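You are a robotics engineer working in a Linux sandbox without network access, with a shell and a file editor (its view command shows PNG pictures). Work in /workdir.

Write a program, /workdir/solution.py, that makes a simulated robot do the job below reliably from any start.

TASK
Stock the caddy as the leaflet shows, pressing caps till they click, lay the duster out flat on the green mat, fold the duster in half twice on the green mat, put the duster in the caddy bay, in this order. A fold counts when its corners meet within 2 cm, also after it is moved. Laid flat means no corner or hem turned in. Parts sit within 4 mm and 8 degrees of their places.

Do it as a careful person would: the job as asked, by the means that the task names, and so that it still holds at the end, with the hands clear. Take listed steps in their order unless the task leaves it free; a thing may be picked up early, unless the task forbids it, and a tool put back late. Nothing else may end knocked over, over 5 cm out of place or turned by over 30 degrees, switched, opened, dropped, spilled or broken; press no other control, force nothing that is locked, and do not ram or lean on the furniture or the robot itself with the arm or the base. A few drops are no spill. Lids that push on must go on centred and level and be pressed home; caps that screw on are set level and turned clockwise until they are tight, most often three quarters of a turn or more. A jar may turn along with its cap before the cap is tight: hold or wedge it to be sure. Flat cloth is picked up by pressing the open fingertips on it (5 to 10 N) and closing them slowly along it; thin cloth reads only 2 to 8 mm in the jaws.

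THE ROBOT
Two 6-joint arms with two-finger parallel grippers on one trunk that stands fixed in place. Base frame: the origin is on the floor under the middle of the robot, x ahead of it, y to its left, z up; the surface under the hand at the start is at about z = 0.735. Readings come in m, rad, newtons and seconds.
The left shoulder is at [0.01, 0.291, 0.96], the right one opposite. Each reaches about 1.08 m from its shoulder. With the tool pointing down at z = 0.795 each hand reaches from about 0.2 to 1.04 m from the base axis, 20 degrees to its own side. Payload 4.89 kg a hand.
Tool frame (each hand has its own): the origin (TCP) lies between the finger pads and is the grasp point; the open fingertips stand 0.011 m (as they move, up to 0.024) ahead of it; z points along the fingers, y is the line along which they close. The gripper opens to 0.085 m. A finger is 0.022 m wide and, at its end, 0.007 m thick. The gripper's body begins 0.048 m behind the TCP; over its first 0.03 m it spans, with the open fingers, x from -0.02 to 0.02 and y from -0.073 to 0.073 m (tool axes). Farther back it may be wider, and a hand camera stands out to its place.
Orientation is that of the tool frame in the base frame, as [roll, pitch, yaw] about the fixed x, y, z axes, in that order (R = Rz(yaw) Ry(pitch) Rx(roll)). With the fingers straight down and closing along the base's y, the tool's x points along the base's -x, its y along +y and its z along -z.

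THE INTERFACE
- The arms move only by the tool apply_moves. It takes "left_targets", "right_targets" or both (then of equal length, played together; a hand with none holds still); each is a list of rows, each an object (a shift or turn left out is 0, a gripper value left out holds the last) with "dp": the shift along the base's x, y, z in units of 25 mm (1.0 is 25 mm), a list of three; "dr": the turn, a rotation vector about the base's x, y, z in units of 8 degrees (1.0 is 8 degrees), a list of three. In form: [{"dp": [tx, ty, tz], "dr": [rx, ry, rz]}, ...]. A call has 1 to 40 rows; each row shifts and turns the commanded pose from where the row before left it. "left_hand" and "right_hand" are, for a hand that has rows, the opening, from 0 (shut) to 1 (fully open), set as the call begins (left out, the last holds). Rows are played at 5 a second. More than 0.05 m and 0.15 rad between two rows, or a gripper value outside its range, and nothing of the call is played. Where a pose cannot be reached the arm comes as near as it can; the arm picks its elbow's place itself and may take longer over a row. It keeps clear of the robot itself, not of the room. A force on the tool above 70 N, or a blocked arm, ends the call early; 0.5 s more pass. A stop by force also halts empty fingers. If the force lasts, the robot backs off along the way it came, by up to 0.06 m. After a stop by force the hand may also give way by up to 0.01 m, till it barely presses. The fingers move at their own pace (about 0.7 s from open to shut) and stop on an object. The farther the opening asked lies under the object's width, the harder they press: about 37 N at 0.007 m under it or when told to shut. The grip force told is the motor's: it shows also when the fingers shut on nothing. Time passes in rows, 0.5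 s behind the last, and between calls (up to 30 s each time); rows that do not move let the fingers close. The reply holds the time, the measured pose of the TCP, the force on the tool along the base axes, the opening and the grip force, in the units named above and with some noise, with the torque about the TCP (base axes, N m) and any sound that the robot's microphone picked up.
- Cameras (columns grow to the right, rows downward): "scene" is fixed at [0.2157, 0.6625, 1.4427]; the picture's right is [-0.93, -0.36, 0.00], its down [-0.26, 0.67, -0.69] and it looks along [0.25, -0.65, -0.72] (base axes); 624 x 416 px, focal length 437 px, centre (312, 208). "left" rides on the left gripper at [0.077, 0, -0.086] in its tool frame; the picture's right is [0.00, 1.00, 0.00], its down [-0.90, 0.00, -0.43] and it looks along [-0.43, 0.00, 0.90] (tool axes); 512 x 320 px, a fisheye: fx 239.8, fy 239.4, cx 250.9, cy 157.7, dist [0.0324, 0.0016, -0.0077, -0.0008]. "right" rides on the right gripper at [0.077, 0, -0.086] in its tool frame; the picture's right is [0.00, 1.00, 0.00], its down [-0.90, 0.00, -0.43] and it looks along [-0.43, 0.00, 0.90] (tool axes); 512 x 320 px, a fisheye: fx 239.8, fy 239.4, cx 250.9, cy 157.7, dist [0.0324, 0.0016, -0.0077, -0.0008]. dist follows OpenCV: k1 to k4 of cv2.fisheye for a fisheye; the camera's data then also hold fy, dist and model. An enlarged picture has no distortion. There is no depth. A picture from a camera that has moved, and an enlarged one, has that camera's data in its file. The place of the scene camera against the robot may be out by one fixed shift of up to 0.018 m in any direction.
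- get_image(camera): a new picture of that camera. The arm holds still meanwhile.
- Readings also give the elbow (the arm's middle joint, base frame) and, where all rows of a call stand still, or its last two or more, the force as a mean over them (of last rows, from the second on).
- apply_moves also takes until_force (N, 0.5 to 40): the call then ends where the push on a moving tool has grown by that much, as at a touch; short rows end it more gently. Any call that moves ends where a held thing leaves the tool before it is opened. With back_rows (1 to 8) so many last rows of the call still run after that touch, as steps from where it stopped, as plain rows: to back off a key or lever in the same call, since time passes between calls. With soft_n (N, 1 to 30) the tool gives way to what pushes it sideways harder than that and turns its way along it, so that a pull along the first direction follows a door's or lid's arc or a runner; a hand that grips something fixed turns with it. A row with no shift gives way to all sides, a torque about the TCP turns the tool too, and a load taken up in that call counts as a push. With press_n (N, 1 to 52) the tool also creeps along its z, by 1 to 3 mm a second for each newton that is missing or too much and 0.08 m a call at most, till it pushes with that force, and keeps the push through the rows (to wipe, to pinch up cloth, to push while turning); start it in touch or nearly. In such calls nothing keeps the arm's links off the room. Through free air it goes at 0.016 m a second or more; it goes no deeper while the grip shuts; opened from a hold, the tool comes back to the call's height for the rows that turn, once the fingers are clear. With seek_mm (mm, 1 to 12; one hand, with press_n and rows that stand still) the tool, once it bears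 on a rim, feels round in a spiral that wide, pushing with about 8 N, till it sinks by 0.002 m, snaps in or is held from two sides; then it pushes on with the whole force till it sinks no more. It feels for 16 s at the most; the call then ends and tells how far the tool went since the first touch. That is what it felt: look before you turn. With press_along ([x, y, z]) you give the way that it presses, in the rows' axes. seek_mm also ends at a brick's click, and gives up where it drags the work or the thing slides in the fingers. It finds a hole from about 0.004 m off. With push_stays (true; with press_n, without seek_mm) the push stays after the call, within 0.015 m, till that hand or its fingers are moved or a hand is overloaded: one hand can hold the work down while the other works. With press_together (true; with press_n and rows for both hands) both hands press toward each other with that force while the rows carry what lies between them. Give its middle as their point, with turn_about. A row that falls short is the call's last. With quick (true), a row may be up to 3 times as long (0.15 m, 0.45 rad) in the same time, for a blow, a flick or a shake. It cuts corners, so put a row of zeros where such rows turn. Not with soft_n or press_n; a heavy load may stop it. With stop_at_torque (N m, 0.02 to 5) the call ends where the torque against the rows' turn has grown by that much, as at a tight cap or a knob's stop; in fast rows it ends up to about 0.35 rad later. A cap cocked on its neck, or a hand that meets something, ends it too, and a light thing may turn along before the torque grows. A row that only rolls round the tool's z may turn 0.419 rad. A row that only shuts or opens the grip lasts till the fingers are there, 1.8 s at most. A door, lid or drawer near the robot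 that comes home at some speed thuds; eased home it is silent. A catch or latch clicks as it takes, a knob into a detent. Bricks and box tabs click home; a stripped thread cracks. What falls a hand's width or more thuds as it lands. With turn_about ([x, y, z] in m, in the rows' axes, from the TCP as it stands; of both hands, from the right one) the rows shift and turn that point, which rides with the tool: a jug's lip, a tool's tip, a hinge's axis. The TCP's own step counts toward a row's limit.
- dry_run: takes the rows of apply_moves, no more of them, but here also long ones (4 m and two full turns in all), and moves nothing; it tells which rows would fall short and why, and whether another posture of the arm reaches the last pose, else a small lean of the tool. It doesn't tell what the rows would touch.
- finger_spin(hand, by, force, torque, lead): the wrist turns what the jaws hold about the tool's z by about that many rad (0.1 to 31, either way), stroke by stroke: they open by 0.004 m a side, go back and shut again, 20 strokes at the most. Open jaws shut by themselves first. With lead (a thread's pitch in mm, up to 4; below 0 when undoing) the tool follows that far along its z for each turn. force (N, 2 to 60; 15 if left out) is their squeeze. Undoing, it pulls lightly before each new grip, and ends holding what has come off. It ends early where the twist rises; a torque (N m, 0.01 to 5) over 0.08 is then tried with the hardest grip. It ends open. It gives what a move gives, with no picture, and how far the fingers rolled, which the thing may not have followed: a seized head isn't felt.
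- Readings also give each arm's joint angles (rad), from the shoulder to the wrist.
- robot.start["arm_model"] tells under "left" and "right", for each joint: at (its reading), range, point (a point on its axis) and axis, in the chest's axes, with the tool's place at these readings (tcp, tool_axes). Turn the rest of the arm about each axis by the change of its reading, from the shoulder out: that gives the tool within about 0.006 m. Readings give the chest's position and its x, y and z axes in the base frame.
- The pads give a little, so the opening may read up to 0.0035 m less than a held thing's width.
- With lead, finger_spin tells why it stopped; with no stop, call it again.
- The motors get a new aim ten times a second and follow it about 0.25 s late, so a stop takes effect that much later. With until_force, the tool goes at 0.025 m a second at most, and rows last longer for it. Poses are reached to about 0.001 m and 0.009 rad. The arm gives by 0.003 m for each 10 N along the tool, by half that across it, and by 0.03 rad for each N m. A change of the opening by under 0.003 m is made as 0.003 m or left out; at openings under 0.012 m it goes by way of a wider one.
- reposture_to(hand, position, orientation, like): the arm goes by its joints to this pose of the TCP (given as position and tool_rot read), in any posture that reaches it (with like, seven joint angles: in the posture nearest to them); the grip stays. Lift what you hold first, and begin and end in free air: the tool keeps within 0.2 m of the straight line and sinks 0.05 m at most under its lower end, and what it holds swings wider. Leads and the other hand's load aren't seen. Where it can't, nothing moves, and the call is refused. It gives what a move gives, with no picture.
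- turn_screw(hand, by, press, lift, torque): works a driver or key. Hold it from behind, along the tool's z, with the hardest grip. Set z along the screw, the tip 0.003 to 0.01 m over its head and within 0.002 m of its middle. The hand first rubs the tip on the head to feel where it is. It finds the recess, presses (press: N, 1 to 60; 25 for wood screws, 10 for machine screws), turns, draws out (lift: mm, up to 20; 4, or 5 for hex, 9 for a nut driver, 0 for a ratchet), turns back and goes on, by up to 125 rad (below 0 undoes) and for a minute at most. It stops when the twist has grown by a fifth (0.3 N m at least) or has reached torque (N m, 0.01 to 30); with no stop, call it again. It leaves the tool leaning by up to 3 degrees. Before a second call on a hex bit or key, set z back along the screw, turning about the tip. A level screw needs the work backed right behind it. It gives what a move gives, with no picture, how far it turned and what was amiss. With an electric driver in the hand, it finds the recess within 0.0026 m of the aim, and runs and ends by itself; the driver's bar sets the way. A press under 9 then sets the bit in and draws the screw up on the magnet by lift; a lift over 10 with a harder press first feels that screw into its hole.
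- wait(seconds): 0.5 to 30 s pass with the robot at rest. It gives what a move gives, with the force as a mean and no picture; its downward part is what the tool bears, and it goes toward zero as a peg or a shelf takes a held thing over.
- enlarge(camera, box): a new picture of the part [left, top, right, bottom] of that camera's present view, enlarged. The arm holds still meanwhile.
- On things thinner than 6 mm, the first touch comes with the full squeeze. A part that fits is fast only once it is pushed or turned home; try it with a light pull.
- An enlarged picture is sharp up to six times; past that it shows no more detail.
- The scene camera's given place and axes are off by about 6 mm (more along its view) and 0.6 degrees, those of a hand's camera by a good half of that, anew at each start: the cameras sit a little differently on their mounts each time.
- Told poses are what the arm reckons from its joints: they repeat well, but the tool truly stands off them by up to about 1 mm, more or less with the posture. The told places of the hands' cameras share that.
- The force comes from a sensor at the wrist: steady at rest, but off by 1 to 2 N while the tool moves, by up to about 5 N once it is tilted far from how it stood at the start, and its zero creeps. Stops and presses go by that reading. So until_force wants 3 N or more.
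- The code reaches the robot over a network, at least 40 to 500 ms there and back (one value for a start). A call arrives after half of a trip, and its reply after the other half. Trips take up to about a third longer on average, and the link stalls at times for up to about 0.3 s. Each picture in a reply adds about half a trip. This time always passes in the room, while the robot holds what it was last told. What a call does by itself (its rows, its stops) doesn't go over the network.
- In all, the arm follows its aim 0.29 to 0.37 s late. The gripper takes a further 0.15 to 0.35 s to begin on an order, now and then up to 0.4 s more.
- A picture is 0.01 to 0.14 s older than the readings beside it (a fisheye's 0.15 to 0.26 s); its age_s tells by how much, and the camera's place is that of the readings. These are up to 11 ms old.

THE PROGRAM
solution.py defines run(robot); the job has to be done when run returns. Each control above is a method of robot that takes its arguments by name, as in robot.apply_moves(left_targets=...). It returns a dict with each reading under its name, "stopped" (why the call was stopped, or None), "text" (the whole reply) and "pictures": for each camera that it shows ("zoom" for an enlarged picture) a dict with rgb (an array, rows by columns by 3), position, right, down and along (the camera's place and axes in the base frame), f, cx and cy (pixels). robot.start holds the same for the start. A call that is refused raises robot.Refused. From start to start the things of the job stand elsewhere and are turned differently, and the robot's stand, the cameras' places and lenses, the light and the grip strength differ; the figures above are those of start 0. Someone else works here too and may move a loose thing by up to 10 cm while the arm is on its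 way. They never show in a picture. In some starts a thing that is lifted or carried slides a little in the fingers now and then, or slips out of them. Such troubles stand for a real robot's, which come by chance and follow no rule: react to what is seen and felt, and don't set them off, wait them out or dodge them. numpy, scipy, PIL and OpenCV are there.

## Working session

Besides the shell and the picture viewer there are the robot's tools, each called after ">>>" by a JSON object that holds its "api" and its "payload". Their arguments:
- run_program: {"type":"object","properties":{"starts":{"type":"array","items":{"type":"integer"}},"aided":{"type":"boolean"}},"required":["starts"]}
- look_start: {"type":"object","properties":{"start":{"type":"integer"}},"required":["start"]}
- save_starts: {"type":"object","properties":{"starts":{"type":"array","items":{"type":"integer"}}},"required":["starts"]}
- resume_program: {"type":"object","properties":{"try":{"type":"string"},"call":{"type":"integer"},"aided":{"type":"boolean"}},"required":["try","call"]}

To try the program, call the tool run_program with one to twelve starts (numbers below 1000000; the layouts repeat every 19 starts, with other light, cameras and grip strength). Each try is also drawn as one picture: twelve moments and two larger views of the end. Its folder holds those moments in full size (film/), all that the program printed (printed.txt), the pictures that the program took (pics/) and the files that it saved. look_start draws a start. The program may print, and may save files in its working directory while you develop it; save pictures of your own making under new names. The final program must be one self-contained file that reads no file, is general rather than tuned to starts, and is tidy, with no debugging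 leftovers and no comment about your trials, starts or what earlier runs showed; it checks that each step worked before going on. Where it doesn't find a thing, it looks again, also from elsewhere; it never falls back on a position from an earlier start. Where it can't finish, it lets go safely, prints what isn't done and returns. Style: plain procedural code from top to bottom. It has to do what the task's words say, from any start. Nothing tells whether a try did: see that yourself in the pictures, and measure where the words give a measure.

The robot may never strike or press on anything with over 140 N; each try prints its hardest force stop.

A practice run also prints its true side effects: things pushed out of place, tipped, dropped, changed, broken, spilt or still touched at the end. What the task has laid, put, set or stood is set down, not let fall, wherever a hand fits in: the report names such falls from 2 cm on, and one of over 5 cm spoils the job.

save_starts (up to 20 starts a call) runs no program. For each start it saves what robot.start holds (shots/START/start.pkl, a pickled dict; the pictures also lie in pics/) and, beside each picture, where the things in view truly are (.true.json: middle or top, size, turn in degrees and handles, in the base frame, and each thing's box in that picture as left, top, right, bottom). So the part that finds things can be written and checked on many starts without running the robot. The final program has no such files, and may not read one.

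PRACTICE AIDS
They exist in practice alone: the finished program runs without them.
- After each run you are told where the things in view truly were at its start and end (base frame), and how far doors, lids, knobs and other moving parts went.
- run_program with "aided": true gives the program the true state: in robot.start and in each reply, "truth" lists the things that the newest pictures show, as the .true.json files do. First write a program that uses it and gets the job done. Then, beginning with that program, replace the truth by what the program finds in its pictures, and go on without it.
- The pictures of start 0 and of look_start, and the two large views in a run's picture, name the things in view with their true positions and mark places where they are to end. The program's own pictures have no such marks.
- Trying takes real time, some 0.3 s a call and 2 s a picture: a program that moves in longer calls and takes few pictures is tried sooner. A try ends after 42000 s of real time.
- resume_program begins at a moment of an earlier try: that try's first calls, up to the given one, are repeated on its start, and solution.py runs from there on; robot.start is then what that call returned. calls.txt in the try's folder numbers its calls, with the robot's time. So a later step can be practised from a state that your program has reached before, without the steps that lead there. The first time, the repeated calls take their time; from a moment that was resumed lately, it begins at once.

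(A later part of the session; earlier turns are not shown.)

```bash
cd /workdir; cat src/p3_cloth.py
```

```text
# ---------------------------------------------------------------- seeing the mat and the duster

CLOTH = 0.296
MAT_TOP = 0.737
SCOOP_LEAN = 0.7


def mat_point(along, across, z=MAT_TOP):
    return at_height(bot["mat"]["centre"], z) + spin(bot["mat"]["yaw"]) @ [along, across, 0.0]


def locate_mat():
    for x, y in ((0.55, 0.22), (0.50, 0.05), (0.60, 0.40), (0.40, 0.22)):
        spot = np.array([x, y, MAT_TOP])
        for _ in range(2):
            colour, places = plan_view(look_from("left", spot, 0.55, field=1.15), spot, 0.36, MAT_TOP, 0.002)
            green = largest(ndimage.binary_opening(paint(colour, "mat"), iterations=3))
            log_picture("mat", colour * (1 - 0.5 * green[..., None]))
            if green.sum() < 5000:
                break
            centre, sides, angle = cv2.minAreaRect((places[green][:, :2] * 1000).astype(np.float32))
            spot = at_height(np.array(centre) / 1000, MAT_TOP)
            log("mat", spot.round(3), np.round(sides), round(angle, 1))
            if 385 < min(sides) and 408 < max(sides) < 440:
                handy = np.clip([0.52, 0.15, MAT_TOP], spot - [0.03, 0.018, 0.0], spot + [0.025, 0.0, 0.0])
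                bot["mat"] = {"middle": spot, "centre": handy, "yaw": wrap(np.radians(angle), np.pi / 2)}
                return
    raise RuntimeError("the green mat is not to be seen")


def duster_outline(view, centre):
    """The duster's outline on a level plane, anticlockwise with a point every millimetre."""
    colour, places = plan_view(view, centre, 0.30, centre[2] + 0.002)
    mask = ndimage.binary_fill_holes(largest(ndimage.binary_opening(paint(colour, "yellow"), iterations=2)))
    log_picture("plan", colour)
    if mask.sum() < 4000:
        return None
    cells = max(cv2.findContours(mask.astype(np.uint8), cv2.RETR_EXTERNAL, cv2.CHAIN_APPROX_NONE)[0], key=len)[:, 0]
    rim = ndimage.gaussian_filter1d(places[cells[:, 1], cells[:, 0], :2], 1.2, axis=0, mode="wrap")
    if area(rim) < 0:
        rim = rim[::-1]
    rim = np.vstack([rim, rim[:1]])
    run = np.concatenate([[0.0], np.cumsum(length(np.diff(rim, axis=0)))])
    marks = np.arange(0.0, run[-1], 0.001)
    return np.stack([np.interp(marks, run, rim[:, 0]), np.interp(marks, run, rim[:, 1])], -1)


def view_duster(spot, distance):
    """Look down on the duster, first at that spot and then all over the table; returns its outline."""
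    for lookout in [spot, *(mat_point(along, across) for across in (-0.33, 0.0, -0.6, 0.3) for along in (0.18, -0.12))]:
        for _ in range(3):
            hand = "left" if lookout[1] > mat_point(0.0, -0.2)[1] else "right"
            park(OTHER[hand])
            if gap(hand) < OPEN - 0.005:
                set_jaws({hand: OPEN})
            rim = duster_outline(look_from(hand, lookout, distance, field=0.95), lookout)
            log_truth("view", None)
            if rim is None:
                break
            middle = (rim.min(0) + rim.max(0)) / 2
            if np.abs(rim - lookout[:2]).max() < 0.38 * distance or length(middle - lookout[:2]) < 0.02:
                return rim
            lookout = at_height(middle, spot[2])
    raise RuntimeError("the duster is not to be found")


def cross(a, b):
    return a[..., 0] * b[..., 1] - a[..., 1] * b[..., 0]


def area(rim):
    return cross(rim, np.roll(rim, -1, axis=0)).sum() / 2


def rim_at(rim, mark):
    return rim[mark % len(rim)]


def stretch_of(rim, first, last):
    return rim_at(rim, np.arange(first, first + (last - first) % len(rim) + 1))


def depth_in(rim, points):
    return np.array([cv2.pointPolygonTest(rim.astype(np.float32), point.tolist(), True) for point in points])


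def tip_at(rim, mark):
    """A tip of the outline: its point, its two arms, the angle between them and the way that halves it."""
    back, ahead = (unit(rim_at(rim, mark + 42 * sense) - rim_at(rim, mark + 6 * sense)) for sense in (-1, 1))
    angle = (bearing(back) - bearing(ahead)) % (2 * np.pi)
    return {"mark": mark, "point": rim[mark], "back": back, "ahead": ahead, "angle": angle,
            "inward": heading(bearing(ahead) + angle / 2)[:2]}


def tips_of(rim, arm=28):
    before, after = unit(rim - np.roll(rim, arm, axis=0)), unit(np.roll(rim, -arm, axis=0) - rim)
    turn = np.arctan2(cross(before, after), (before * after).sum(-1))
    marks = np.flatnonzero((turn > 0.7) & (turn == ndimage.maximum_filter1d(turn, 2 * arm, mode="wrap")))
    return [tip_at(rim, mark) for mark in marks]


def likely_edges(rim, width):
    """Pairs of tips that may be the two ends of one hem, the likeliest first.

    Unless the duster lies mostly open, they have to be sure ones, or near ones with cloth of that width behind them."""
    found, share = [], area(rim) / CLOTH ** 2
    tips = [tip for tip in tips_of(rim) if clear_of_caddy(tip["point"])]
    for first in tips:
        for last in tips:
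            span, along = length(last["point"] - first["point"]), unit(last["point"] - first["point"])
            skews = np.arccos(np.clip([first["ahead"] @ along, -last["back"] @ along], -1, 1))
            oddness = np.abs(np.array([first["angle"], last["angle"]]) - np.pi / 2)
            if 0.17 < span < 0.32 and ((skews < 0.6) & (oddness < 0.35)).any() and skews.max() < 0.9:
                flaw = skews.sum() + oddness.sum() + 15 * abs(span - CLOTH) + along @ [0.1, 0.4]
                behind = first["point"] + np.outer([span - width, span + width], along / 2) + 0.15 * along[::-1] * [-1, 1]
                backed = share > 0.42 and span > 0.21 and along[1] < 0 and depth_in(rim, behind).min() > 0
                if flaw < 0.75 or share > 0.62 or backed:
                    found.append((flaw, first, last))
    log("edges", [(round(float(flaw), 2), a["point"].round(2).tolist(), b["point"].round(2).tolist()) for flaw, a, b in found])
    return [(first, last) for _, first, last in sorted(found, key=lambda entry: entry[0])]


def four_corners(rim):
    """The marks of the outline's points nearest the corners of the rectangle round it, anticlockwise."""
    box = cv2.boxPoints(cv2.minAreaRect((rim * 1000).astype(np.float32))) / 1000.0
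    if area(box) < 0:
        box = box[::-1]
    outward = unit(unit(box - np.roll(box, 1, axis=0)) + unit(box - np.roll(box, -1, axis=0)))
    return np.argmax(rim @ outward.T, axis=0)


def frame_of(rim):
    """Where the lines of the outline's four sides meet, anticlockwise."""
    marks = four_corners(rim)
    sides = [stretch_of(rim, a, b) for a, b in zip(marks, np.roll(marks, -1))]
    starts, ends = (np.array([side[k * len(side) // 6:(k + 2) * len(side) // 6 + 1].mean(0) for side in sides]) for k in (1, 3))
    ways, last_ways = unit(ends - starts), np.roll(unit(ends - starts), 1, axis=0)
    return starts + ways * (cross(np.roll(starts, 1, axis=0) - starts, last_ways) / (cross(ways, last_ways) + 1e-9))[:, None]


def midline(rim, way):
    """Of the two lines that halve the duster, the one nearer that way: its start, its end and its direction."""
    frame = frame_of(rim)
    halves = np.array([at_height(point, MAT_TOP) for point in (frame + np.roll(frame, 1, axis=0)) / 2])
    ways = unit(halves - np.roll(halves, 2, axis=0))
    k = np.argmax(ways @ way)
    return halves[k - 2], halves[k], ways[k]


def folded(rim, folds, hidden=(0.0, 0.0)):
    """But for a spot that a hand hides, is this the duster with so many folds, flush and with nothing turned in?"""
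    frame = frame_of(rim)
    sides = np.sort(length(frame - np.roll(frame, 1, axis=0)))
    surplus = sides - CLOTH * np.repeat([0.5 if folds > 0 else 1.0, 0.5 if folds > 1 else 1.0], 2)
    lacks = length(rim[:, None] - frame[length(frame - hidden) > 0.06]).min(0)
    inside = depth_in(frame, rim[length(rim - hidden) > 0.06])
    log("folded?", folds, "share", round(area(rim) / CLOTH ** 2, 2), *(((surplus * 1000).round(), (lacks * 1000).round(), round(inside.min() * 1000), round(inside.max() * 1000)) if abs(surplus).max() < 0.05 else ()))
    return (-0.016 - 0.003 * folds < surplus.min() and surplus.max() < 0.016 and abs(inside).max() < 0.012
            and lacks.max() < (0.014 if folds else 0.0085))


def on_mat(rim):
    return (np.abs((rim - bot["mat"]["middle"][:2]) @ spin(bot["mat"]["yaw"])[:2, :2]) < [0.212, 0.202]).all()


def on_caddy(points):
    """Level points in the caddy's own axes."""
    return (points[..., :2] - bot["caddy"]["place"][:2]) @ bot["caddy"]["axes"][:2, :2]


def clear_of_caddy(spot):
    """Is there room for a pinch at the spot, off the bay's walls and away from the parts?"""
    own = on_caddy(spot)
    return abs(np.abs(own).max() - 0.099) > 0.045 and length(SOCKETS[:, :2] - own).min() > 0.125


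# ---------------------------------------------------------------- pinching and laying

def holds_cloth(hand):
    return 0.0006 < gap(hand) < 0.02


def holds_fold(hand):
    return 0.00175 < gap(hand) < 0.02


def way_down(goals):
    """Stops that lead from above to these poses; None if they are out of reach or leave no room between the arms."""
    closer = {hand: raised(shifted(goal, [0.0, -0.008 * SIDE[hand], 0.0]), 0.758 - 0.01 * SIDE[hand])
              for hand, goal in goals.items()}
    stops = within_reach({hand: raised(goal, 0.90) for hand, goal in goals.items()}, goals, closer, level_pads=True)
    return stops and stops[:2]


def pinch(goals, opening=0.04):
    """Press the open fingertips on the cloth at these poses, close them along it by steps, and shut them clear of the table."""
    hands = sorted(goals, reverse=True)
    stops = way_down(goals)
    if not stops:
        return False
    move(*stops, jaws={h: opening for h in hands})
    for hand in hands:
        feel({hand: raised(here(hand), 0.752)}, 3)
    stay(hands, 2, press_n=5)
    for width in np.linspace(opening, 0.01, 5)[1:]:
        stay(hands, 1, {h: width for h in hands}, press_n=5)
    move({h: shifted(here(h), 0.004 * UP) for h in hands})
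    set_jaws({h: 0.0 for h in hands})
    log("pinched", hands, [gap(h) for h in hands], [float(round(here(h)[2], 4)) for h in hands])
    return all(map(holds_fold, hands))


def let_go(*hands):
    """Open those of the hands that are down at the cloth and draw them off it, back along the fingers and then up."""
    hands = [hand for hand in hands if here(hand)[2] < 0.85 or holds_cloth(hand)]
    if hands:
        set_jaws({hand: max(0.016, 3.5 * gap(hand)) for hand in hands})
        away = {hand: shifted(here(hand), [*(-0.055 * here(hand)[4:]), 0.015]) for hand in hands}
        play(route([away, {hand: shifted(away[hand], 0.04 * UP) for hand in hands}], step=0.012))
        play(route([{hand: risen(hand, 0.90) for hand in hands}], step=0.025), {hand: 0.06 for hand in hands})


def set_down():
    """Lower the duster onto the mat if a hand still holds it up, and let go."""
    high = [hand for hand in SIDE if holds_cloth(hand) and fingertips(here(hand))[2] > MAT_TOP + 0.04]
    if len(high) == 1 and not holds_cloth(OTHER[high[0]]):
        park(OTHER[high[0]])
    if high:
        middle = np.mean([fingertips(here(hand)) for hand in high], axis=0)
        goals = (middle + 0.04 * UP, mat_point(-0.08, 0.0, min(middle[2] + 0.04, MAT_TOP + 0.25)),
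                 mat_point(0.07, 0.0, MAT_TOP + 0.03))
        carry(*({hand: shifted(here(hand), goal - middle) for hand in high} for goal in goals), step=0.02)
    let_go(*SIDE)


def grip_across(spot, way, liked, z=0.772):
    """The pose for a pinch at the spot, with the fingers closing along that way and a yaw near the liked one."""
    return pose(at_height(spot, z), liked + wrap(bearing(way) + np.pi / 2 - liked, np.pi))


def stretch():
    """Draw the hands apart until the cloth between them is just taut; returns the span between the fingertips."""
    left, right = here("left"), here("right")
    way = unit(left[:3] - right[:3])
    feel({"left": shifted(left, way * (0.45 - length(left[:3] - right[:3])))}, 4)
    span = length(fingertips(here("left")) - fingertips(here("right"))) - 0.006
    log("span", round(span, 3), force("left"), force("right"), gap("left"), gap("right"))
    return span


def pair_poses(along, height, span, yaws, tip=0.42):
    """Both hands side by side over the mat, leaning in toward each other and, by tip, back."""
    return {hand: on_tips(mat_point(along, side * span / 2, MAT_TOP + height), yaws[hand],
                          spin(bot["mat"]["yaw"]) @ [-tip, -side * 0.42, 0.0]) for hand, side in SIDE.items()}


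def carry(*stops, **pace):
    """Move what the hands hold through the goals; False if they are out of reach or it slips."""
    stops = within_reach(*stops)
    return bool(stops) and move(*stops, **pace)


def lay_out(hanging, lying):
    """Both hands hold the duster: lift it, pull it taut and draw it out over the mat from near to far, with those yaws."""
    apart = length(fingertips(here("left")) - fingertips(here("right")))
    if not carry({h: shifted(here(h), 0.05 * UP) for h in SIDE}, pair_poses(-0.10, 0.33, apart - 0.01, hanging, 0.2),
                 step=0.03, ease=0.5):
        return False
    span = stretch()
    log_truth("stretched", "left")
    return (holds_cloth("left") and holds_cloth("right") and carry(pair_poses(-0.22, 0.30, span, hanging), step=0.025, ease=1.0)
            and not stay(list(SIDE), 3)
            and carry(pair_poses(-0.12, 0.225, span, hanging), pair_poses(0.075, 0.045, span, lying),
                      pair_poses(0.125, 0.016, span, lying), step=0.02))


def trail_way(hand):
    return heading(bot["mat"]["yaw"] - 1.21 * SIDE[hand])


def handy_yaw(hand, yaw):
    """The yaw, kept to those at which the hand works freely over the mat."""
    middle = easy_yaw(hand, bot["mat"]["centre"]) - 0.3 * SIDE[hand]
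    return np.clip(yaw, middle - 1.0, middle + 1.0)


def trail_out(hand, *course):
    """Hang the duster over the mat and lower it, so that its lowest tip trails; each stop is a run, a height and a lean."""
    park(OTHER[hand])
    start, way = here(hand), trail_way(hand)
    yaw = handy_yaw(hand, start[3])
    for back in (-0.07,) if hand == "left" else (0.0, 0.05, 0.10):
        top, *lower = (on_tips(mat_point(0.0, 0.0, MAT_TOP + height) + max(run - back, -0.28) * way, yaw, lean * way)
                       for run, height, lean in course)
        lifted = pose(at_height(0.7 * start + 0.3 * top, top[2] + 0.06), yaw, 0.5, bearing(top[:3] - shoulder(hand)))
        stops = within_reach(*({hand: where} for where in (raised(start, max(start[2], 0.89)), lifted, top, *lower)))
        if stops:
            return move(*stops[:3], step=0.035, ease=0.8) and not stay([hand], 3) and move(*stops[3:], step=0.02)
    return False


def view_held(holder):
    """The outline of the duster as the free hand sees it, and how far it trails from the holder."""
    spot = mat_point(0.0, 0.03 * SIDE[holder])
    set_jaws({OTHER[holder]: OPEN})
    rim = duster_outline(look_from(OTHER[holder], spot, 0.47, 0.9 * SIDE[holder], 0.38, field=1.0), spot)
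    log_truth("held", None)
    if rim is None:
        return None, 0.0
    return rim, ((rim - fingertips(here(holder))[:2]) @ trail_way(holder)[:2]).max()


def trail(holder):
    """Trail the duster from high up, and from lower if it proves to hang short; returns its outline, or None."""
    for course, least in ((((0.12, 0.385, 0.7), (-0.15, 0.255, 0.5), (-0.24, 0.17, 0.4)), 0.17),
                          (((0.12, 0.29, 0.6), (-0.16, 0.14, 0.5), (-0.25, 0.04, 0.5)), 0.0)):
        if not trail_out(holder, *course):
            break
        rim, run = view_held(holder)
        log("trails", holder, round(run, 3))
        if run > least:
            return rim
    return None


def take_tip(hand, rim, way, margins, thickest=0.02):
    """Pinch the duster as far out that way as a margin inside its outline allows; if that fails, try the next margin."""
    grid = np.stack(np.meshgrid(*(np.arange(low, high, 0.005) for low, high in zip(rim.min(0), rim.max(0)))), -1).reshape(-1, 2)
    grid = grid[(length(grid - fingertips(here(OTHER[hand]))[:2]) > 0.13) & (length(grid - shoulder(hand)[:2]) < 0.92)]
    depths = depth_in(rim[::3], grid)
    spots = [max(filter(clear_of_caddy, grid[depths > margin]), key=lambda spot: spot @ way[:2], default=None)
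             for margin in margins]
    spots = [spot for spot in spots if spot is not None]
    for k, spot in enumerate(spots):
        out = spot - grid[(depths > 0) & (length(grid - spot) < 0.08)].mean(0) + 0.003 * way[:2]
        grip = grip_across(spot, heading(bearing(out) + k * np.pi / 2), easy_yaw(hand, spot) - 0.4 * SIDE[hand], 0.80)
        log("take", hand, k, spot.round(3))
        if pinch({hand: grip}, 0.046) and (gap(hand) < thickest or k == len(spots) - 1):
            return True
        let_go(hand)
    return False


def open_up(rim, tries):
    """Open the duster hand over hand: the newest grip stays, the other hand takes the tip that trails, and both lay it out."""
    holder = "right" if length(rim - shoulder("right")[:2]).min() < 0.86 else "left"
    park(OTHER[holder])
    if not take_tip(holder, rim, heading(1.2 + 2.4 * tries), (0.026, 0.036, 0.018)):
        return
    laid = False
    for _ in range(6):
        free = OTHER[holder]
        rim = view_held(holder)[0] if laid else trail(holder)
        log("HELD", holder, laid, rim is not None and round(area(rim) / CLOTH ** 2, 2))
        if rim is None or laid and likely_edges(rim, 0.12):
            return
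        if not (take_tip(free, rim, heading(bot["mat"]["yaw"] + 2.95 * SIDE[free]), (0.022, 0.04, 0.058), 0.0032) if laid
                else take_tip(free, rim, trail_way(holder), (0.021, 0.032, 0.014))):
            return
        turn = wrap(bot["mat"]["yaw"] + np.pi / 2 - bearing(here("left") - here("right")))
        yaws = {hand: handy_yaw(hand, here(hand)[3] + turn * (hand == free)) for hand in SIDE}
        laid = lay_out(yaws, yaws)
        holding = [hand for hand in (free, holder) if holds_cloth(hand)]
        if len(holding) != 1 and not (laid and holding):
            return
        holder = holding[0]
        let_go(OTHER[holder])


def lay_by_edge(first, last):
    """Pinch the duster at both ends of a hem and lay it out; False if the hands can't get at them."""
    along = unit(last["point"] - first["point"])
    turns_over = along @ heading(1.4)[:2] < 0
    tips = dict(zip(SIDE, (first, last) if turns_over else (last, first)))
    facing = bearing(tips["left"]["point"] - tips["right"]["point"]) - np.pi / 2
    turn = wrap(bot["mat"]["yaw"] - facing)
    twists = (np.pi / 4, np.pi / 2) if turns_over else (-np.pi / 4, 0.0)
    grips = {hand: wrist_spared(hand, grip_across(tip["point"] + 0.02 * tip["inward"], tip["inward"],
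                                                  facing - SIDE[hand] * (np.pi / 2 + twists[0])),
                                turn + SIDE[hand] * max(twists, key=abs)) for hand, tip in tips.items()}
    if length(grips["left"][:2] - grips["right"][:2]) < 0.17 or not way_down(grips):
        return False
    log("edge lay", "flip" if turns_over else "same", [round(grips[h][3], 1) for h in SIDE])
    pinch(grips, 0.046)
    for hand in SIDE:
        if not holds_fold(hand):
            let_go(hand)
            pinch({hand: shifted(grips[hand], at_height(0.009 * tips[hand]["inward"], 0.0))}, 0.046)
    if all(map(holds_fold, SIDE)):
        lay_out(*({hand: here(hand)[3] + turn + SIDE[hand] * twist for hand in SIDE} for twist in twists))
    return True


def touch_down(grips, opening):
    """Set the fingertips on the cloth; False if a place is out of reach."""
    stops = within_reach({hand: raised(grip, 0.88) for hand, grip in grips.items()}, grips, level_pads=True)
    if stops:
        move(*stops, jaws={hand: opening for hand in grips})
        for hand in sorted(grips, reverse=True):
            feel({hand: raised(here(hand), 0.752)}, 3)
    return bool(stops)


def lift_off(*hands):
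    move({hand: raised(here(hand), 0.79) for hand in hands}, step=0.008)
    move({hand: raised(here(hand), 0.88) for hand in hands})


def draw_out(hand, tip, out, lack):
    """One fingertip pins the cloth while the other, pressing on the corner's tip, opens and draws it out."""
    if touch_down({hand: grip_across(tip - 0.028 * out, out, -SIDE[hand] * 0.6, 0.785)}, 0.036):
        stay([hand], 2, press_n=5)
        start = here(hand)
        for run in np.linspace(0.0, 1.2 * lack + 0.002, 2 + int(lack / 0.006))[1:]:
            play({hand: [raised(shifted(start, run / 2 * out), here(hand)[2])]}, {hand: 0.036 + run}, press_n=5)
        lift_off(hand)


def wipe_out(hand, tip, out, lack):
    """Stroke a corner that lies turned in outward with a pad just clear of the flat cloth, and press it down bit by bit."""
    behind = max(0.027, lack + 0.006)
    if touch_down({hand: grip_across(tip - (behind - 0.03) * out, out, -SIDE[hand] * 0.6, 0.785)}, 0.06):
        low = shifted(here(hand), 0.0065 * UP)
        for run in np.arange(0.0055, max(0.006, lack - 0.002), 0.007):
            play(route([{hand: raised(here(hand), low[2])}, {hand: shifted(low, (behind + run) * out)}], step=0.008))
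            feel({hand: raised(here(hand), 0.75)}, 3)
            stay([hand], 1, press_n=5)
            log_truth("pressed", hand)
        lift_off(hand)


def iron(rim):
    """Press on both ends of each diagonal in turn and draw them apart, which takes the curl and the waves out of the corners."""
    tips = np.array([at_height(rim[mark], MAT_TOP) for mark in four_corners(rim)])
    for ends in (tips[::2], tips[1::2]):
        ends = dict(zip(SIDE, ends[np.argsort(-ends[:, 1])]))
        way = unit(ends["left"] - ends["right"])
        grips = {hand: grip_across(ends[hand] - 0.03 * side * way, way, -side * 0.6, 0.785) for hand, side in SIDE.items()}
        if touch_down(grips, 0.036):
            stay(list(SIDE), 1, press_n=4)
            play(route([{hand: shifted(here(hand), 0.008 * side * way) for hand, side in SIDE.items()}], step=0.003), press_n=4)
            lift_off(*SIDE)


def smooth_corners(rim):
    """Where the duster lies square but for its corners, smooth those; False if it doesn't, or if that has stopped helping."""
    frame = frame_of(rim)
    outs = unit(frame - frame.mean(0))
    lacks = (frame * outs).sum(1) - (rim @ outs.T).max(0)
    if np.abs(length(frame - np.roll(frame, 1, axis=0)) - CLOTH).max() > 0.016 or lacks.max() > 0.05:
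        return False
    if not in_a_row("smoothed"):
        bot["strokes"] = []
    jobs = []
    for out, lack in zip(outs[lacks > 0.0055], lacks[lacks > 0.0055]):
        front = rim[rim @ out > (rim @ out).max() - 0.004]
        blunt = lack > 0.023 or np.ptp(cross(out, front)) > 0.025
        vain = [stroke for stroke, way, before in bot["strokes"] if way @ out > 0.7 and lack > before - 0.002]
        strokes = [stroke for stroke in ((wipe_out, draw_out) if blunt else (draw_out, wipe_out)) if stroke not in vain]
        if strokes and (strokes[0] is draw_out or lack > 0.0075):
            jobs.append((strokes[0], out, lack, front.mean(0) + 0.0017 * out))
        elif lack > 0.0085:
            return False
    for stroke, out, lack, tip in sorted(jobs, key=lambda job: (job[0] is wipe_out, job[1][1])):
        hand = "left" if out[1] > 0 else "right"
        log("corner", hand, round(lack, 3), stroke.__name__[:4])
        park(OTHER[hand])
        bot["strokes"].append((stroke, out, lack))
        stroke(hand, at_height(tip, MAT_TOP), at_height(out, 0.0), lack)
        if stroke is wipe_out:
            break
    return bool(jobs)


def in_a_row(name):
    """How many of the latest steps with the duster went by that name."""
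    return next((k for k, past in enumerate(reversed(bot["lays"])) if past != name), len(bot["lays"]))


def spread(rim):
    """Take one step toward a duster that lies flat, the finest that its state allows; returns that step's name."""
    share = area(rim) / CLOTH ** 2
    if share > 0.85 and on_mat(rim) and smooth_corners(rim):
        return "smoothed"
    if (share > 0.8 or in_a_row("laid") < 3) and any(lay_by_edge(*edge) for edge in likely_edges(rim, 0.05)):
        return "laid"
    open_up(rim, in_a_row("opened"))
    return "opened"
```

```bash
cd /workdir; cat src/p4_fold.py; cat src/p5_run.py
```

```text
# ---------------------------------------------------------------- folding and packing

INSET = 0.02
PATIENCE = 4500.0


def fold_once(rim):
    """Pinch the middles of the near and far hems, lift until the halves hang together, and draw them out to the right.

    The right hand keeps its hold on the near end of the fold."""
    ahead = heading(bot["mat"]["yaw"])
    near, far, along = midline(rim, ahead)
    if not pinch({"left": pose(far - INSET * along + 0.036 * UP, bearing(along)),
                  "right": pose(near + INSET * along + 0.036 * UP, bearing(along) + np.pi)}):
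        return False
    grips = {hand: here(hand) for hand in SIDE}
    middle = np.mean([crest(grip) for grip in grips.values()], axis=0)
    swing = wrap(bearing(ahead) - bearing(along))

    def held(across, height, tip):
        turn = Rotation.from_rotvec(tip * ahead) * Rotation.from_rotvec(swing * UP)
        return {hand: carried(grips[hand], middle, mat_point(0.0, across, MAT_TOP + height), turn.as_rotvec()) for hand in SIDE}

    if not carry({hand: shifted(grips[hand], 0.15 * UP) for hand in SIDE}, held(0.07, 0.175, 0.0), held(0.06, 0.15, 0.0),
                 held(0.0, 0.11, 0.15), held(-0.092, 0.035, 0.5), held(-0.10, 0.025, 0.5), step=0.012):
        return False
    slip_off({"left": 0.04 * np.cross(ahead, UP)})
    return holds_cloth("right")


def crest(where):
    """Where the top of a pinched-up fold lies between the pads."""
    return where[:3] + 0.006 * tool_axes(where)[:, 2]


def slip_off(runs):
    """Open the fingers and draw them off the cloth level, which tips what they held over flat."""
    set_jaws({hand: gap(hand) + 0.012 for hand in runs})
    away = {hand: shifted(here(hand), run + 0.004 * UP) for hand, run in runs.items()}
    play(route([away, {hand: shifted(away[hand], 0.06 * UP) for hand in runs}], step=0.012))
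    play(route([{hand: shifted(risen(hand, CLEAR), run) for hand, run in runs.items()}]))


def view_strip():
    """Look at the duster folded once: the middle of its fold, its axes and its loose corners; None if it lies badly."""
    spot = mat_point(0.0, -0.03, MAT_TOP + 0.002)
    set_jaws({"left": OPEN})
    rim = duster_outline(look_from("left", spot, 0.5, field=0.95), spot)
    log_truth("view", None)
    if rim is None or not folded(rim, 1, here("right")[:2]):
        return None
    axes = spin(bearing(midline(rim, heading(bot["mat"]["yaw"]))[2]))
    corners = sorted((at_height(corner, spot[2]) for corner in frame_of(rim)), key=lambda corner: corner @ axes[:, 1])
    pivot = np.mean(corners[:2], axis=0)
    near, far = sorted((corners[2:] - pivot) @ axes, key=lambda corner: corner[0])
    log("strip", (near * 1000).round(), (far * 1000).round(), ((crest(here("right")) - pivot) @ axes * 1000).round())
    return {"place": pivot, "axes": axes, "near": near, "far": far, "radius": (pivot - crest(here("right"))) @ axes[:, 0]}


def flap_turn(angle, roll):
    """A turn of the strip's near end, in the strip's axes, about a line at that angle to its fold."""
    return Rotation.from_rotvec(-roll * heading(-angle))


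def at_fold(strip, angle, roll, lift=0.0, place=None):
    """The right hand's goal as it goes with the near end: lifted by so much, or else at that place over the strip."""
    spoke, hemward, _ = flap_turn(angle, roll).apply(np.diag([-1.0, 1.0, 1.0]))
    liked = unit(np.array([0.0, 1.25 - angle / np.pi, -1.0]))
    fingers = unit(liked - 0.55 * (liked @ spoke) * spoke)
    tips = 0.02 * hemward + (place or strip["radius"] * spoke + lift * UP)
    return {"right": gripping(point_of(strip, tips), *[fingers, unit(np.cross(spoke, fingers))] @ strip["axes"].T, np.pi / 2)}


def at_hem(strip, angle, roll, lift=0.0, place=None):
    """The same for the left hand, which holds the two loose corners."""
    turn = flap_turn(angle, roll)
    tips = place or turn.apply(strip["near"] + [0.014, -0.038, 0.0]) + lift * UP
    return {"left": gripping(point_of(strip, tips), *turn.apply([heading(0.39), UP]) @ strip["axes"].T, -1.0)}


def take_loose_corners(strip):
    """The right hand stands the near end up as a taut triangle, and the left one takes both its layers by their faces."""
    if not carry(*(at_fold(strip, np.pi / 4, roll, 0.018 * np.sin(roll)) for roll in np.linspace(0.4, np.pi / 2, 4)), step=0.012):
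        return False
    log_truth("stood", "right")
    grip = shifted(at_hem(strip, np.pi / 4, np.pi / 2)["left"], strip["axes"] @ [-0.003, -0.003, 0.0])
    course = (-0.03, 0.1), (-0.03, 0.0), (0.005, -0.009), (0.001, -0.008), (0.0, -0.004), (0.0, 0.0)
    stops = within_reach(*({"left": shifted(grip, dip * tool_axes(grip)[:, 2] + rise * UP)} for dip, rise in course),
                         level_pads=True)
    if not stops:
        return False
    move(stops[0], jaws={"left": 0.06})
    move(*stops[1:3], step=0.015)
    log_peek("left")
    for stop, opening in zip(stops[3:], (0.036, 0.024, 0.013)):
        move(stop, jaws={"left": opening})
    set_jaws({"left": 0.0})
    log("straddled", gap("left"), gap("right"))
    log_truth("straddled", "left")
    return holds_cloth("left")


def fold_again():
    """Lay the strip's near end over onto the far one, hanging slack on the way so that the fold comes in the middle."""
    strip = view_strip()
    if not strip or not take_loose_corners(strip):
        return False
    stops = [at_fold(strip, angle, np.pi / 2, lift) | at_hem(strip, angle, np.pi / 2, 0.008)
             for angle, lift in ((0.95, 0.014), (1.25, 0.011))]
    for roll, run, height in ((1.67, 0.035, 0.139), (2.02, 0.375, 0.109), (2.4, 0.70, 0.064), (2.8, 0.93, 0.029),
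                              (3.0, 1.0, 0.0165)):
        fold = run * (strip["radius"] - 0.005), 0.0, height * strip["radius"] / 0.131
        hem = run * (strip["far"][0] - 0.0205), strip["far"][1] - 0.031, 1.03 * height
        stops.append(at_fold(strip, np.pi / 2, roll, place=fold) | at_hem(strip, np.pi / 2, min(roll, 2.2), place=hem))
    if not carry(*stops, step=0.012):
        return False
    log_truth("placed", "left")
    log_peek("left", 0.18)
    slip_off({"left": strip["axes"] @ [0.012, 0.02, 0.0], "right": strip["axes"] @ [0.0, -0.035, 0.0]})
    return True


def fold_twice(rim):
    iron(rim)
    rim = view_duster(mat_point(0.0, 0.0), 0.55)
    return folded(rim, 0) and fold_once(rim) and fold_again()


def loose_tips(rim):
    """Look aslant at the packet's loose corner: the tips in its outline, and that of the top layer by its hems' shadows."""
    middle = at_height(rim.mean(0), MAT_TOP + 0.008)
    out = bearing(max(frame_of(rim) - middle[:2], key=lambda spoke: spoke @ heading(bot["mat"]["yaw"] + 1.04)[:2]))
    park("right")
    colour, places = plan_view(look_from("left", middle, 0.33, -2.2, 0.62, field=0.7), middle, 0.135, middle[2], 0.0008)
    log_picture("diag", colour)
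    cloth = ndimage.binary_fill_holes(largest(ndimage.binary_opening(paint(colour, "yellow"))))
    if cloth.sum() < 20000:
        raise RuntimeError("the folded duster is not to be seen")
    light = cv2.GaussianBlur(colour[..., 1], (0, 0), 1.0)
    dark = ndimage.black_tophat(light, 9) / np.median(light[cloth])
    depth = ndimage.distance_transform_edt(cloth & ~ndimage.binary_propagation(dark > 0.12, mask=dark > 0.06))
    top = ndimage.binary_dilation(largest(depth > 11), iterations=22, mask=depth > 1.5)
    tips = [places[cloth][np.argmax(places[cloth] @ heading(out + turn))] for turn in (-0.4, 0.0, 0.4)]
    return np.array([*tips, places[top][np.argmax(places[top] @ heading(out))] + 0.002 * heading(out)])


def scoop(edge, inward, push):
    """Take all layers by their edge with the right hand: one pad pushes against it and lifts it, and the other closes on it."""
    wide, slant, floor = 0.07, 0.12, 0.0
    yaw = grip_across(edge, inward, 0.0)[3]

    def pad_at(reach, height, lean, opening=wide):
        where = pose([0.0, 0.0, 0.0], yaw, lean, bearing(inward))
        across = np.sin(lean) * UP + np.cos(lean) * inward
        ahead = (0.024 - 0.013 * (opening / OPEN) ** 2.7) * tool_axes(where)[:, 2]
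        middle = edge + reach * inward + (floor + height) * UP + opening / 2 * across
        return {"right": carried(where, ahead, middle, across * tilt * (lean - slant))}

    for tilt in (0.0, 0.25, 0.5, -0.25, 0.75):
        approach = pad_at(-0.015, 0.15, slant), pad_at(-0.015, 0.012, slant)
        if reachable(*approach, *(pad_at(push, 0.012, SCOOP_LEAN, opening) for opening in (wide, 0.0))):
            break
    else:
        return False
    move(*approach, jaws={"right": wide})
    for _ in range(3):
        feel(pad_at(-0.015, -0.006, slant), 3)
        if here("right")[2] < pad_at(0.0, 0.004, slant)["right"][2]:
            break
    else:
        return False
    floor = here("right")[2] - pad_at(0.0, 0.0, slant)["right"][2]
    play(route([pad_at(0.005, 0.0, slant)], step=0.004), press_n=3)
    play(route([pad_at((0.005 + push) / 2, 0.006, slant), pad_at(push - 0.001, 0.011, SCOOP_LEAN / 2),
                pad_at(push, 0.012, SCOOP_LEAN)], step=0.003, turn=0.09))
    for opening in np.linspace(wide, 0.0, 5)[1:]:
        play(route([pad_at(push, 0.012, SCOOP_LEAN, opening)]), {"right": opening})
    stay(["right"], 2)
    log("scooped", tilt, round(floor, 4), gap("right"))
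    return 0.0018 < gap("right") < 0.01


def drag_into_bay(rim, tries):
    """Take the packet by its closed corner and draw it over a corner of the bay, along the bay's diagonal."""
    park("left")
    clear_mat()
    frame = frame_of(rim)
    corner = frame[np.argmax(frame @ heading(bot["mat"]["yaw"] - 2.1)[:2])]
    inward = at_height(unit(frame.mean(0) - corner), 0.0)
    corner = at_height(corner, MAT_TOP) + inward * ((rim - corner) @ inward[:2]).min()
    if not scoop(corner, inward, (0.016, 0.011, 0.02)[tries % 3]):
        return
    log_offs("scooped")
    bay, sockets = at_height(bot["caddy"]["place"], MAT_TOP), bearing(bot["caddy"]["axes"][:, 0])
    way = max((heading(sockets + turn) for turn in (-np.pi / 4, np.pi / 4)), key=lambda way: way @ (bay - corner))
    grip = here("right")
    yaw = grip[3] + wrap(bearing(way) - bearing(-inward))
    course = ((-0.20, 0.025, -0.6 * way), (-0.165, 0.043, -0.6 * way), (-0.05, 0.043, -0.5 * way),
              (0.06, 0.04, 0.2 * heading(sockets)), (0.092, 0.034, 0.2 * heading(sockets)))
    if carry({"right": on_tips(corner - 0.01 * inward + 0.022 * UP, grip[3], grip[4:])},
             *({"right": on_tips(bay + run * way + height * UP, yaw, lean)} for run, height, lean in course), step=0.012):
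        log_peek("right")
        slip_off({"right": 0.015 * way})


def in_bay(rim):
    return np.abs(on_caddy(rim)).max() < 0.106


def pack_duster():
    """Look at the duster, do the step that its state calls for, and so on until it lies neatly folded in the bay."""
    spot, packet, drags = mat_point(0.18, -0.33), False, 0
    while (packet or bot["now"]["t"] < PATIENCE) and in_a_row("missed") < 4:
        try:
            set_down()
            rim = view_duster(at_height(spot, MAT_TOP + 0.008 * packet), 0.42 if packet else 0.55)
            log_sides(rim, packet)
            packet = neat = packet and folded(rim, 2) and drags < 7
            if packet:
                tips = loose_tips(rim)
                log("TIPS", round(length(tips[:, None] - tips).max() * 1000, 1))
                neat = length(tips[:, None] - tips).max() < 0.02
            if neat and in_bay(rim):
                return
            log_stage(int(neat), drags)
            if neat and on_mat(rim):
                step, spot, drags = "dragged", bot["caddy"]["place"], drags + 1
                drag_into_bay(rim, drags - 1)
            elif folded(rim, 0) and on_mat(rim):
                step, spot, drags = "folded", mat_point(0.04, -0.03), 0
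                packet = fold_twice(rim)
            else:
                spot, packet = mat_point(0.0, 0.0), False
                step = spread(rim)
        except (RuntimeError, ValueError) as trouble:
            print("trying again:", trouble)
            log("TROUBLE", traceback.format_exc()[-400:])
            step = "missed"
        bot["lays"].append(step)
    raise RuntimeError("the duster won't come right")


# ---------------------------------------------------------------- moving the caddy

def see_caddy():
    go_and_face("right", bot["caddy"]["place"], 0.40, easy_yaw("right", bot["caddy"]["place"]))
    caddy = track_caddy()
    bot["caddy"] = caddy or bot["caddy"]
    return bool(caddy)


def carry_caddy(goal):
    """Take the caddy by a side wall, the leading one if in reach, lift it a little and set it down as the goal stands."""
    caddy, pivot = bot["caddy"], np.array([0.025, 0.0, 0.0])
    facing = bearing(caddy["axes"][:, 0])
    turn = wrap(bearing(goal["axes"][:, 0]) - facing)
    start, end = point_of(caddy, pivot), at_height(point_of(goal, pivot), TABLE)
    easy = easy_yaw("right", (start + end) / 2) - turn / 2
    leading = np.copysign(1.0, heading(facing + turn / 2 + np.pi / 2) @ (end - start))
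    for side, (along, about) in [(side, way) for way in ((0.04, 0.0), (-0.01, np.pi)) for side in (leading, -leading)]:
        grip = pose(point_of(caddy, np.array([along, side * 0.0985, 0.034])), easy + wrap(facing + about - easy))
        stops = [{"right": carried(grip, start, start + min(1.0, 1.5 * share) * (end - start) + 0.021 * UP, share * turn * UP)}
                 for share in np.linspace(0.0, 1.0, 7)]
        if reachable({"right": raised(grip, 0.90)}, *stops):
            break
    else:
        raise RuntimeError("the caddy is out of reach")
    move({"right": raised(grip, 0.90)}, {"right": shifted(grip, 0.03 * UP)}, jaws={"right": 0.016})
    feel({"right": grip}, 5)
    log("wall", side, along, round(turn, 2), (here("right") - grip)[:3].round(4), force("right"))
    if here("right")[2] < grip[2] + 0.008:
        set_jaws({"right": 0.0})
        log("wall gap", gap("right"), force("right"), bot["now"]["right_wrist_torque"])
        if gap("right") > 0.002 and move(stops[0], step=0.004):
            log_caddy_state()
            play(route(stops[1:], step=0.005, turn=0.04), until_force=15)
            log_caddy_state()
            feel({"right": raised(here("right"), grip[2] - 0.002)}, 8, 0.002)
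            swung = here("right")[3] - grip[3]
            place = here("right")[:3] + spin(swung) @ (caddy["place"] - grip[:3])
            bot["caddy"] = thing(CADDY, at_height(place, caddy["place"][2]), spin(facing + swung))
    set_jaws({"right": 0.016})
    move({"right": shifted(here("right"), 0.04 * UP)}, step=0.015)
    move({"right": raised(here("right"), CLEAR)})


def clear_mat():
    """Stand the caddy to the right of the mat, with a free corner of the bay toward it."""
    bot.setdefault("home", bot["caddy"])
    for _ in range(5):
        if not see_caddy():
            locate_caddy("right")
        facing = bearing(bot["caddy"]["axes"][:, 0])
        angle = min(bot["mat"]["yaw"] + np.radians([-60, -160]), key=lambda angle: abs(wrap(angle - facing)))
        place = bot["mat"]["middle"] + spin(bot["mat"]["yaw"]) @ [-0.075, -0.44, 0.0] - 0.025 * heading(angle)
        if length((place - bot["caddy"]["place"])[:2]) < 0.025 and abs(wrap(angle - facing)) < 0.2:
            return
        carry_caddy(thing(CADDY, place, spin(angle)))
    raise RuntimeError("the caddy can't be moved off the mat")


def put_caddy_back():
    park("left")
    home = bot["home"]
    for _ in range(5):
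        if not see_caddy():
            break
        turn = wrap(bearing(home["axes"][:, 0]) - bearing(bot["caddy"]["axes"][:, 0]))
        if length((home["place"] - bot["caddy"]["place"])[:2]) < 0.025 and abs(turn) < 0.25:
            return
        carry_caddy(home)
    raise RuntimeError("the caddy can't be moved back")
# ---------------------------------------------------------------- the job

def look_around():
    park("left", "right")
    calibrate("left")
    locate_mat()
    park("left")
    calibrate("right")


def check_caddy():
    """Look once more at what stands topmost in each socket, and at the duster."""
    capped = [part.get("onto") for part in PARTS.values()]
    for name in PARTS:
        if name not in capped and not in_place(name):
            print(f"not done: the {name} doesn't seem to be in its place")
    rim = view_duster(at_height(bot["caddy"]["place"], MAT_TOP + 0.008), 0.42)
    if not (folded(rim, 2) and in_bay(rim)):
        print("not done: the duster doesn't lie folded in the bay")


def clear_hands():
    """Set down whatever the hands hold and take them away."""
    try:
        if len(bot["stocked"]) == len(PARTS):
            set_down()
        elif holds_part():
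            over = pose(mat_point(-0.05, -0.02, CLEAR))
            move({"right": raised(here("right"), CLEAR)}, {"right": over})
            feel({"right": raised(over, TABLE + 0.02)}, 4)
            release(gap("right"))
        park("left", "right")
    except (RuntimeError, bot["robot"].Refused) as trouble:
        print("the hands are not clear:", trouble)


def run(robot):
    bot.clear()
    bot.update(robot=robot, now=robot.start, lens=robot.start["pictures"], survey=[], lays=[], stocked=[], clicks=0,
               mount={hand: np.zeros(6) for hand in SIDE}, balance={hand: np.ones(3, np.float32) for hand in SIDE})
    steps = {"find the mat and the caddy": look_around,
             "stock the caddy": stock_caddy,
             "make room on the mat": clear_mat,
             "lay the duster flat, fold it twice and put it in the bay": pack_duster,
             "put the caddy back": put_caddy_back,
             "check the caddy": check_caddy}
    for done, step in enumerate(steps.values()):
        try:
            step()
            log("STEP", done)
        except (RuntimeError, ValueError, robot.Refused) as trouble:
            print("not done:", "; ".join(list(steps)[done:]), "-", trouble)
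            log("FAILED", traceback.format_exc()[-600:])
            break
    clear_hands()
```

```bash
cd /workdir; cat src/m_smooth.py; echo ------; cat src/m_job.py; echo -----; cat src/dev_head.py; echo ----; cat build.py; cat steps.sh; cat t210.py
```

```text
def run(robot):
    try:
        robot = dev_begin(robot); MINUTES[0] = 58
        look_around(); clear_mat()
        pack_duster(); log("DONE"); spread_log()
    except KeyError as e:
        log("ENOUGH", repr(e))
    except Exception:
        log("FAILED", traceback.format_exc()[-600:])
------
_run = run
def run(robot):
    PEEK[0] = True; MINUTES[0] = 150
    try:
        _run(Spy(robot)); log("DONE"); spread_log()
    except KeyError as e:
        log("ENOUGH", repr(e))
    except Exception:
        log("FAILED", traceback.format_exc()[-600:])
-----
import os, time, pickle, traceback
_log = open("log.txt", "a"); _t0 = time.time(); _n = [0]
def log(*a): print(f"[{bot['now']['t']:.0f} w{time.time()-_t0:.0f} c{_n[0]}]", *a, file=_log, flush=True)
def log_picture(name, colour): cv2.imwrite(f"{name}_{_n[0]:03d}.png", np.clip(colour, 0, 255).astype(np.uint8)[..., ::-1])
TAG = [""]
def log_view(view):
    d = {k: v for k, v in view.items() if k not in ("rgb", "colour")}
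    d["png"] = cv2.imencode(".png", view["rgb"])[1]; d["tag"] = TAG[0]; d["truth"] = dict(TRUTH); d["now"] = {k: v for k, v in bot["now"].items() if k.startswith(("left_", "right_"))}
    d["mount"] = dict(bot["mount"]); d["balance"] = dict(bot["balance"])
    os.makedirs("views", exist_ok=True); pickle.dump(d, open(f"views/{_n[0]:03d}.pkl", "wb"))
TRUTH = {}
def log_truth(tag, hand):
    if not TRUTH: return
    if hand: bot["robot"].get_image(camera="scene")
    d = TRUTH.get("duster")
    if d:
        k = np.array(d["own_corners"])
        log(" T", tag, d["lies_open"], d["top_z"], np.round((k - (here(hand)[:3] if hand else 0)) * 1000).astype(int).tolist())
TN = {'bottle':'cleaner bottle','tube':'swab tube','brush':'dusting brush','blower':'air blower'}
def log_error(name, item):
    t = TRUTH.get(TN.get(name, name))
    if t: log(" T err", ((middle_of(item) - t["centre"]) * 1000).round(1), t["tilt"])
def log_caddy(name):
    t = TRUTH.get("caddy bay")
    if t: log(" T caddy", ((bot["caddy"]["place"] - t["top"]) * 1000).round(1)[:2], np.degrees(wrap(bearing(bot["caddy"]["axes"][:, 0]) - np.radians(t["yaw"] + 90))).round(1))
def log_held(name, held):
    t = TRUTH.get(TN.get(name, name))
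    if t: log(" T held", ((np.array(t["centre"]) - middle_of(held)) @ tool_axes(here("right")) * 1000).round(1), t["tilt"])
def log_placed(name):
    if not TRUTH: return
    bot["robot"].get_image(camera="right"); t = TRUTH.get(TN.get(name, name))
    log(" T placed", name, ((np.array(t["centre"]) - socket_point(name)) @ bot["caddy"]["axes"] * 1000).round(1), t["tilt"])
def startno(): return int(os.getcwd().split("start")[-1].split("_")[0])
class Spy:
    def __init__(s, r):
        s.r = r; s.start = r.start; s.Refused = r.Refused; s.seen(r.start)
    def seen(s, got):
        for t in got.get("truth") or []: TRUTH[t["name"]] = t
    def __getattr__(s, name):
        def call(**k):
            got = getattr(s.r, name)(**k); _n[0] += 1; s.seen(got)
            if got.get("stopped") and "as was asked" not in got["stopped"]: log("STOP", got["stopped"][:260])
            if name == "dry_run":
                if "every row" not in got["text"]: log("DRY", got["text"][:140])
            elif name not in ("enlarge", "get_image"):
                for l in got["text"].split("\n"):
                    if not l.startswith(("t:", "left_", "right_", "chest", "stopped", "left joints allow", "right joints allow", "stops so far")): log("TXT", l[:220])
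            return got
        return call
def dev_begin(robot):
    robot = Spy(robot)
    lens = {h: robot.start["pictures"].get(h) or robot.get_image(camera=h)["pictures"][h] for h in SIDE}
    bot.update(robot=robot, now=robot.start if "left_position" in robot.start else robot.r.wait(seconds=0.5), lens=lens,
               survey=[], lays=[], clicks=0, stocked=[], mount={h: np.zeros(6) for h in SIDE}, balance={h: np.ones(3, np.float32) for h in SIDE})
    return robot
def log_stop(attempt):
    if attempt >= bot.get("most", 99): raise RuntimeError("enough")
PEEK = [False]
def log_peek(hand, size=0.12):
    if PEEK[0]: log_picture("peek", np.rot90(look(hand, fingertips(here(hand)), size)["rgb"], 2))
def log_caddy_state():
    if not TRUTH: return
    bot["robot"].get_image(camera="right"); t = TRUTH["cleaning caddy"]
    log(" T caddy", t["centre"], t["yaw"], t.get("tilt"), gap("right"), force("right"), bot["now"]["right_wrist_torque"])
STEPS = [0]; MINUTES = [999]
def log_stage(stage, tries):
    STEPS[0] += 1; log("STAGE", stage, tries)
    if STEPS[0] > bot.get("most", 99) or stage == 0 and time.time() - _t0 > 60 * MINUTES[0]: raise KeyError("enough")
LEV = {}
def log_lever(hands, zero):
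    out = []
    for h in hands:
        w = np.array([*bot["now"][h + "_force"], *bot["now"][h + "_wrist_torque"]])
        if zero: LEV[h] = w
        else:
            w = w - LEV[h]; ax = tool_axes(here(h)); out.append((h[0], round(w[2], 1), round(1000 * (w[3:] @ ax[:, 0]) / max(w[2], 1)), round(1000 * (here(h)[2] - 0.7594), 1), round(length(here(h)[4:]), 1)))
    if out: log("lever", out)
def log_sides(rim, packet):
    if not packet: return
    log_offs("packet")
def log_offs(tag):
    if TRUTH: offs(tag)
def log_side():
    if not PEEK[0]: return
    p = bot.setdefault("scene", None) or bot["robot"].get_image(camera="scene")["pictures"]["scene"]; bot["scene"] = p
    u, v = project(dict(p, origin=p["position"], axes=np.array([p["right"], p["down"], p["along"]]).T), mat_point(0.03, -0.03, 0.79))
    log_picture("scene", bot["robot"].enlarge(camera="scene", box=[float(u - 65), float(v - 65), float(u + 65), float(v + 65)])["pictures"]["zoom"]["rgb"])
def force(hand):
    return np.array(bot["now"][hand + "_force"])


----
import sys,os,re
parts=[f for f in ('p1_base','p2_parts','p3_cloth','p4_fold','p5_run') if os.path.exists(f'src/{f}.py')]
s='\n\n'.join(open(f'src/{f}.py').read() for f in parts)
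if sys.argv[1]=='final':
    s=''.join(l for l in s.splitlines(True) if not re.match(r'\s*log(_\w+)?\(',l))
else:
    s+='\n\n'+open('src/dev_head.py').read()+'CAL2 = '+open('src/cal.txt').read()+'\n'+open('src/x_head.py').read()+'\n'+open(sys.argv[2]).read()
compile(s,'solution.py','exec'); open('solution.py','w').write(s)
#!/bin/bash
# steps.sh RUNPREFIX : one line per start with the duster steps
for d in runs/$1*; do echo -n "${d##*start}: "; python3 - $d <<'P'
import sys,re
out=[];share=''
for l in open(sys.argv[1]+'/log.txt'):
    m=re.match(r'\[(\d+) w(\d+) c(\d+)\] (.*)',l)
    if not m: continue
    t=re.sub(r'np\.float64\(([^)]*)\)',r'\1',m[4]); w=t.split(); last=m
    if t.startswith('folded?'): share=w[3].lstrip('0')
    elif w[0]=='STAGE': out.append(f"|c{m[3]} {share} S{w[1]}")
    elif w[0]=='pinched': out.append('p'+','.join(str(round(float(x)*1e4)) for x in re.findall(r'\[([0-9., ]+)\]',t)[0].split(',')))
    elif w[0]=='HELD': out.append(('L' if w[2]=='True' else 'T')+w[3].lstrip('0')+'@'+m[3])
    elif w[0]=='straddled': out.append('str'+str(round(float(w[1])*1e4)))
    elif w[0]=='span': out.append('sp'+w[1][2:])
    elif w[0]=='edge': out.append(w[2])
    elif w[0]=="corner": out.append(w[3][0]+str(round(float(w[2])*1e3)))
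    elif w[0]=='scooped': out.append('s'+w[1][0].upper()+str(round(float(w[-1])*1e4)))
    elif w[0] in('STOP','TROUBLE','DONE','FAILED'): out.append(w[0]+m[3])
    elif w[0]=='SPREAD': out.append('SPREAD'+w[1])
print(' '.join(out),f"t{last[1]} w{int(last[2])//60}m")
P
done
import glob
src=open('t193.py').read().replace('old/final_094.py','solution.py').split("if __name__")[0]; exec(src)
np.set_printoptions(precision=3,suppress=True)
bot['caddy']=thing(CADDY,[.541,-.134,.735],spin(np.radians(3))); bot['stocked']=['bottle','bottle cap']
R='095_start210'
for a,b in ((273,277),(281,286),(292,296),(314,318),(322,326)):
    vs=[pic(R,a,.15),pic(R,b,.24)]; q=vs*3; G['look_from']=lambda *a,**k:q.pop(0)
    print(a,[(lies(i),round(i['likeness'],2)) for i in sightings(vs,'tube')])
    r=inspect('tube',np.array([.665,-.12,.76]))
    if r:
        it=head_first(r[1],r[0]); print('   ',middle_of(it),it['axes'][:,2],round(likeness(vs,it),2))
        h=refit([pic(R,309,.13)],it); print('    hover',round(h['likeness'],2),middle_of(h),h['axes'][:,2])
```

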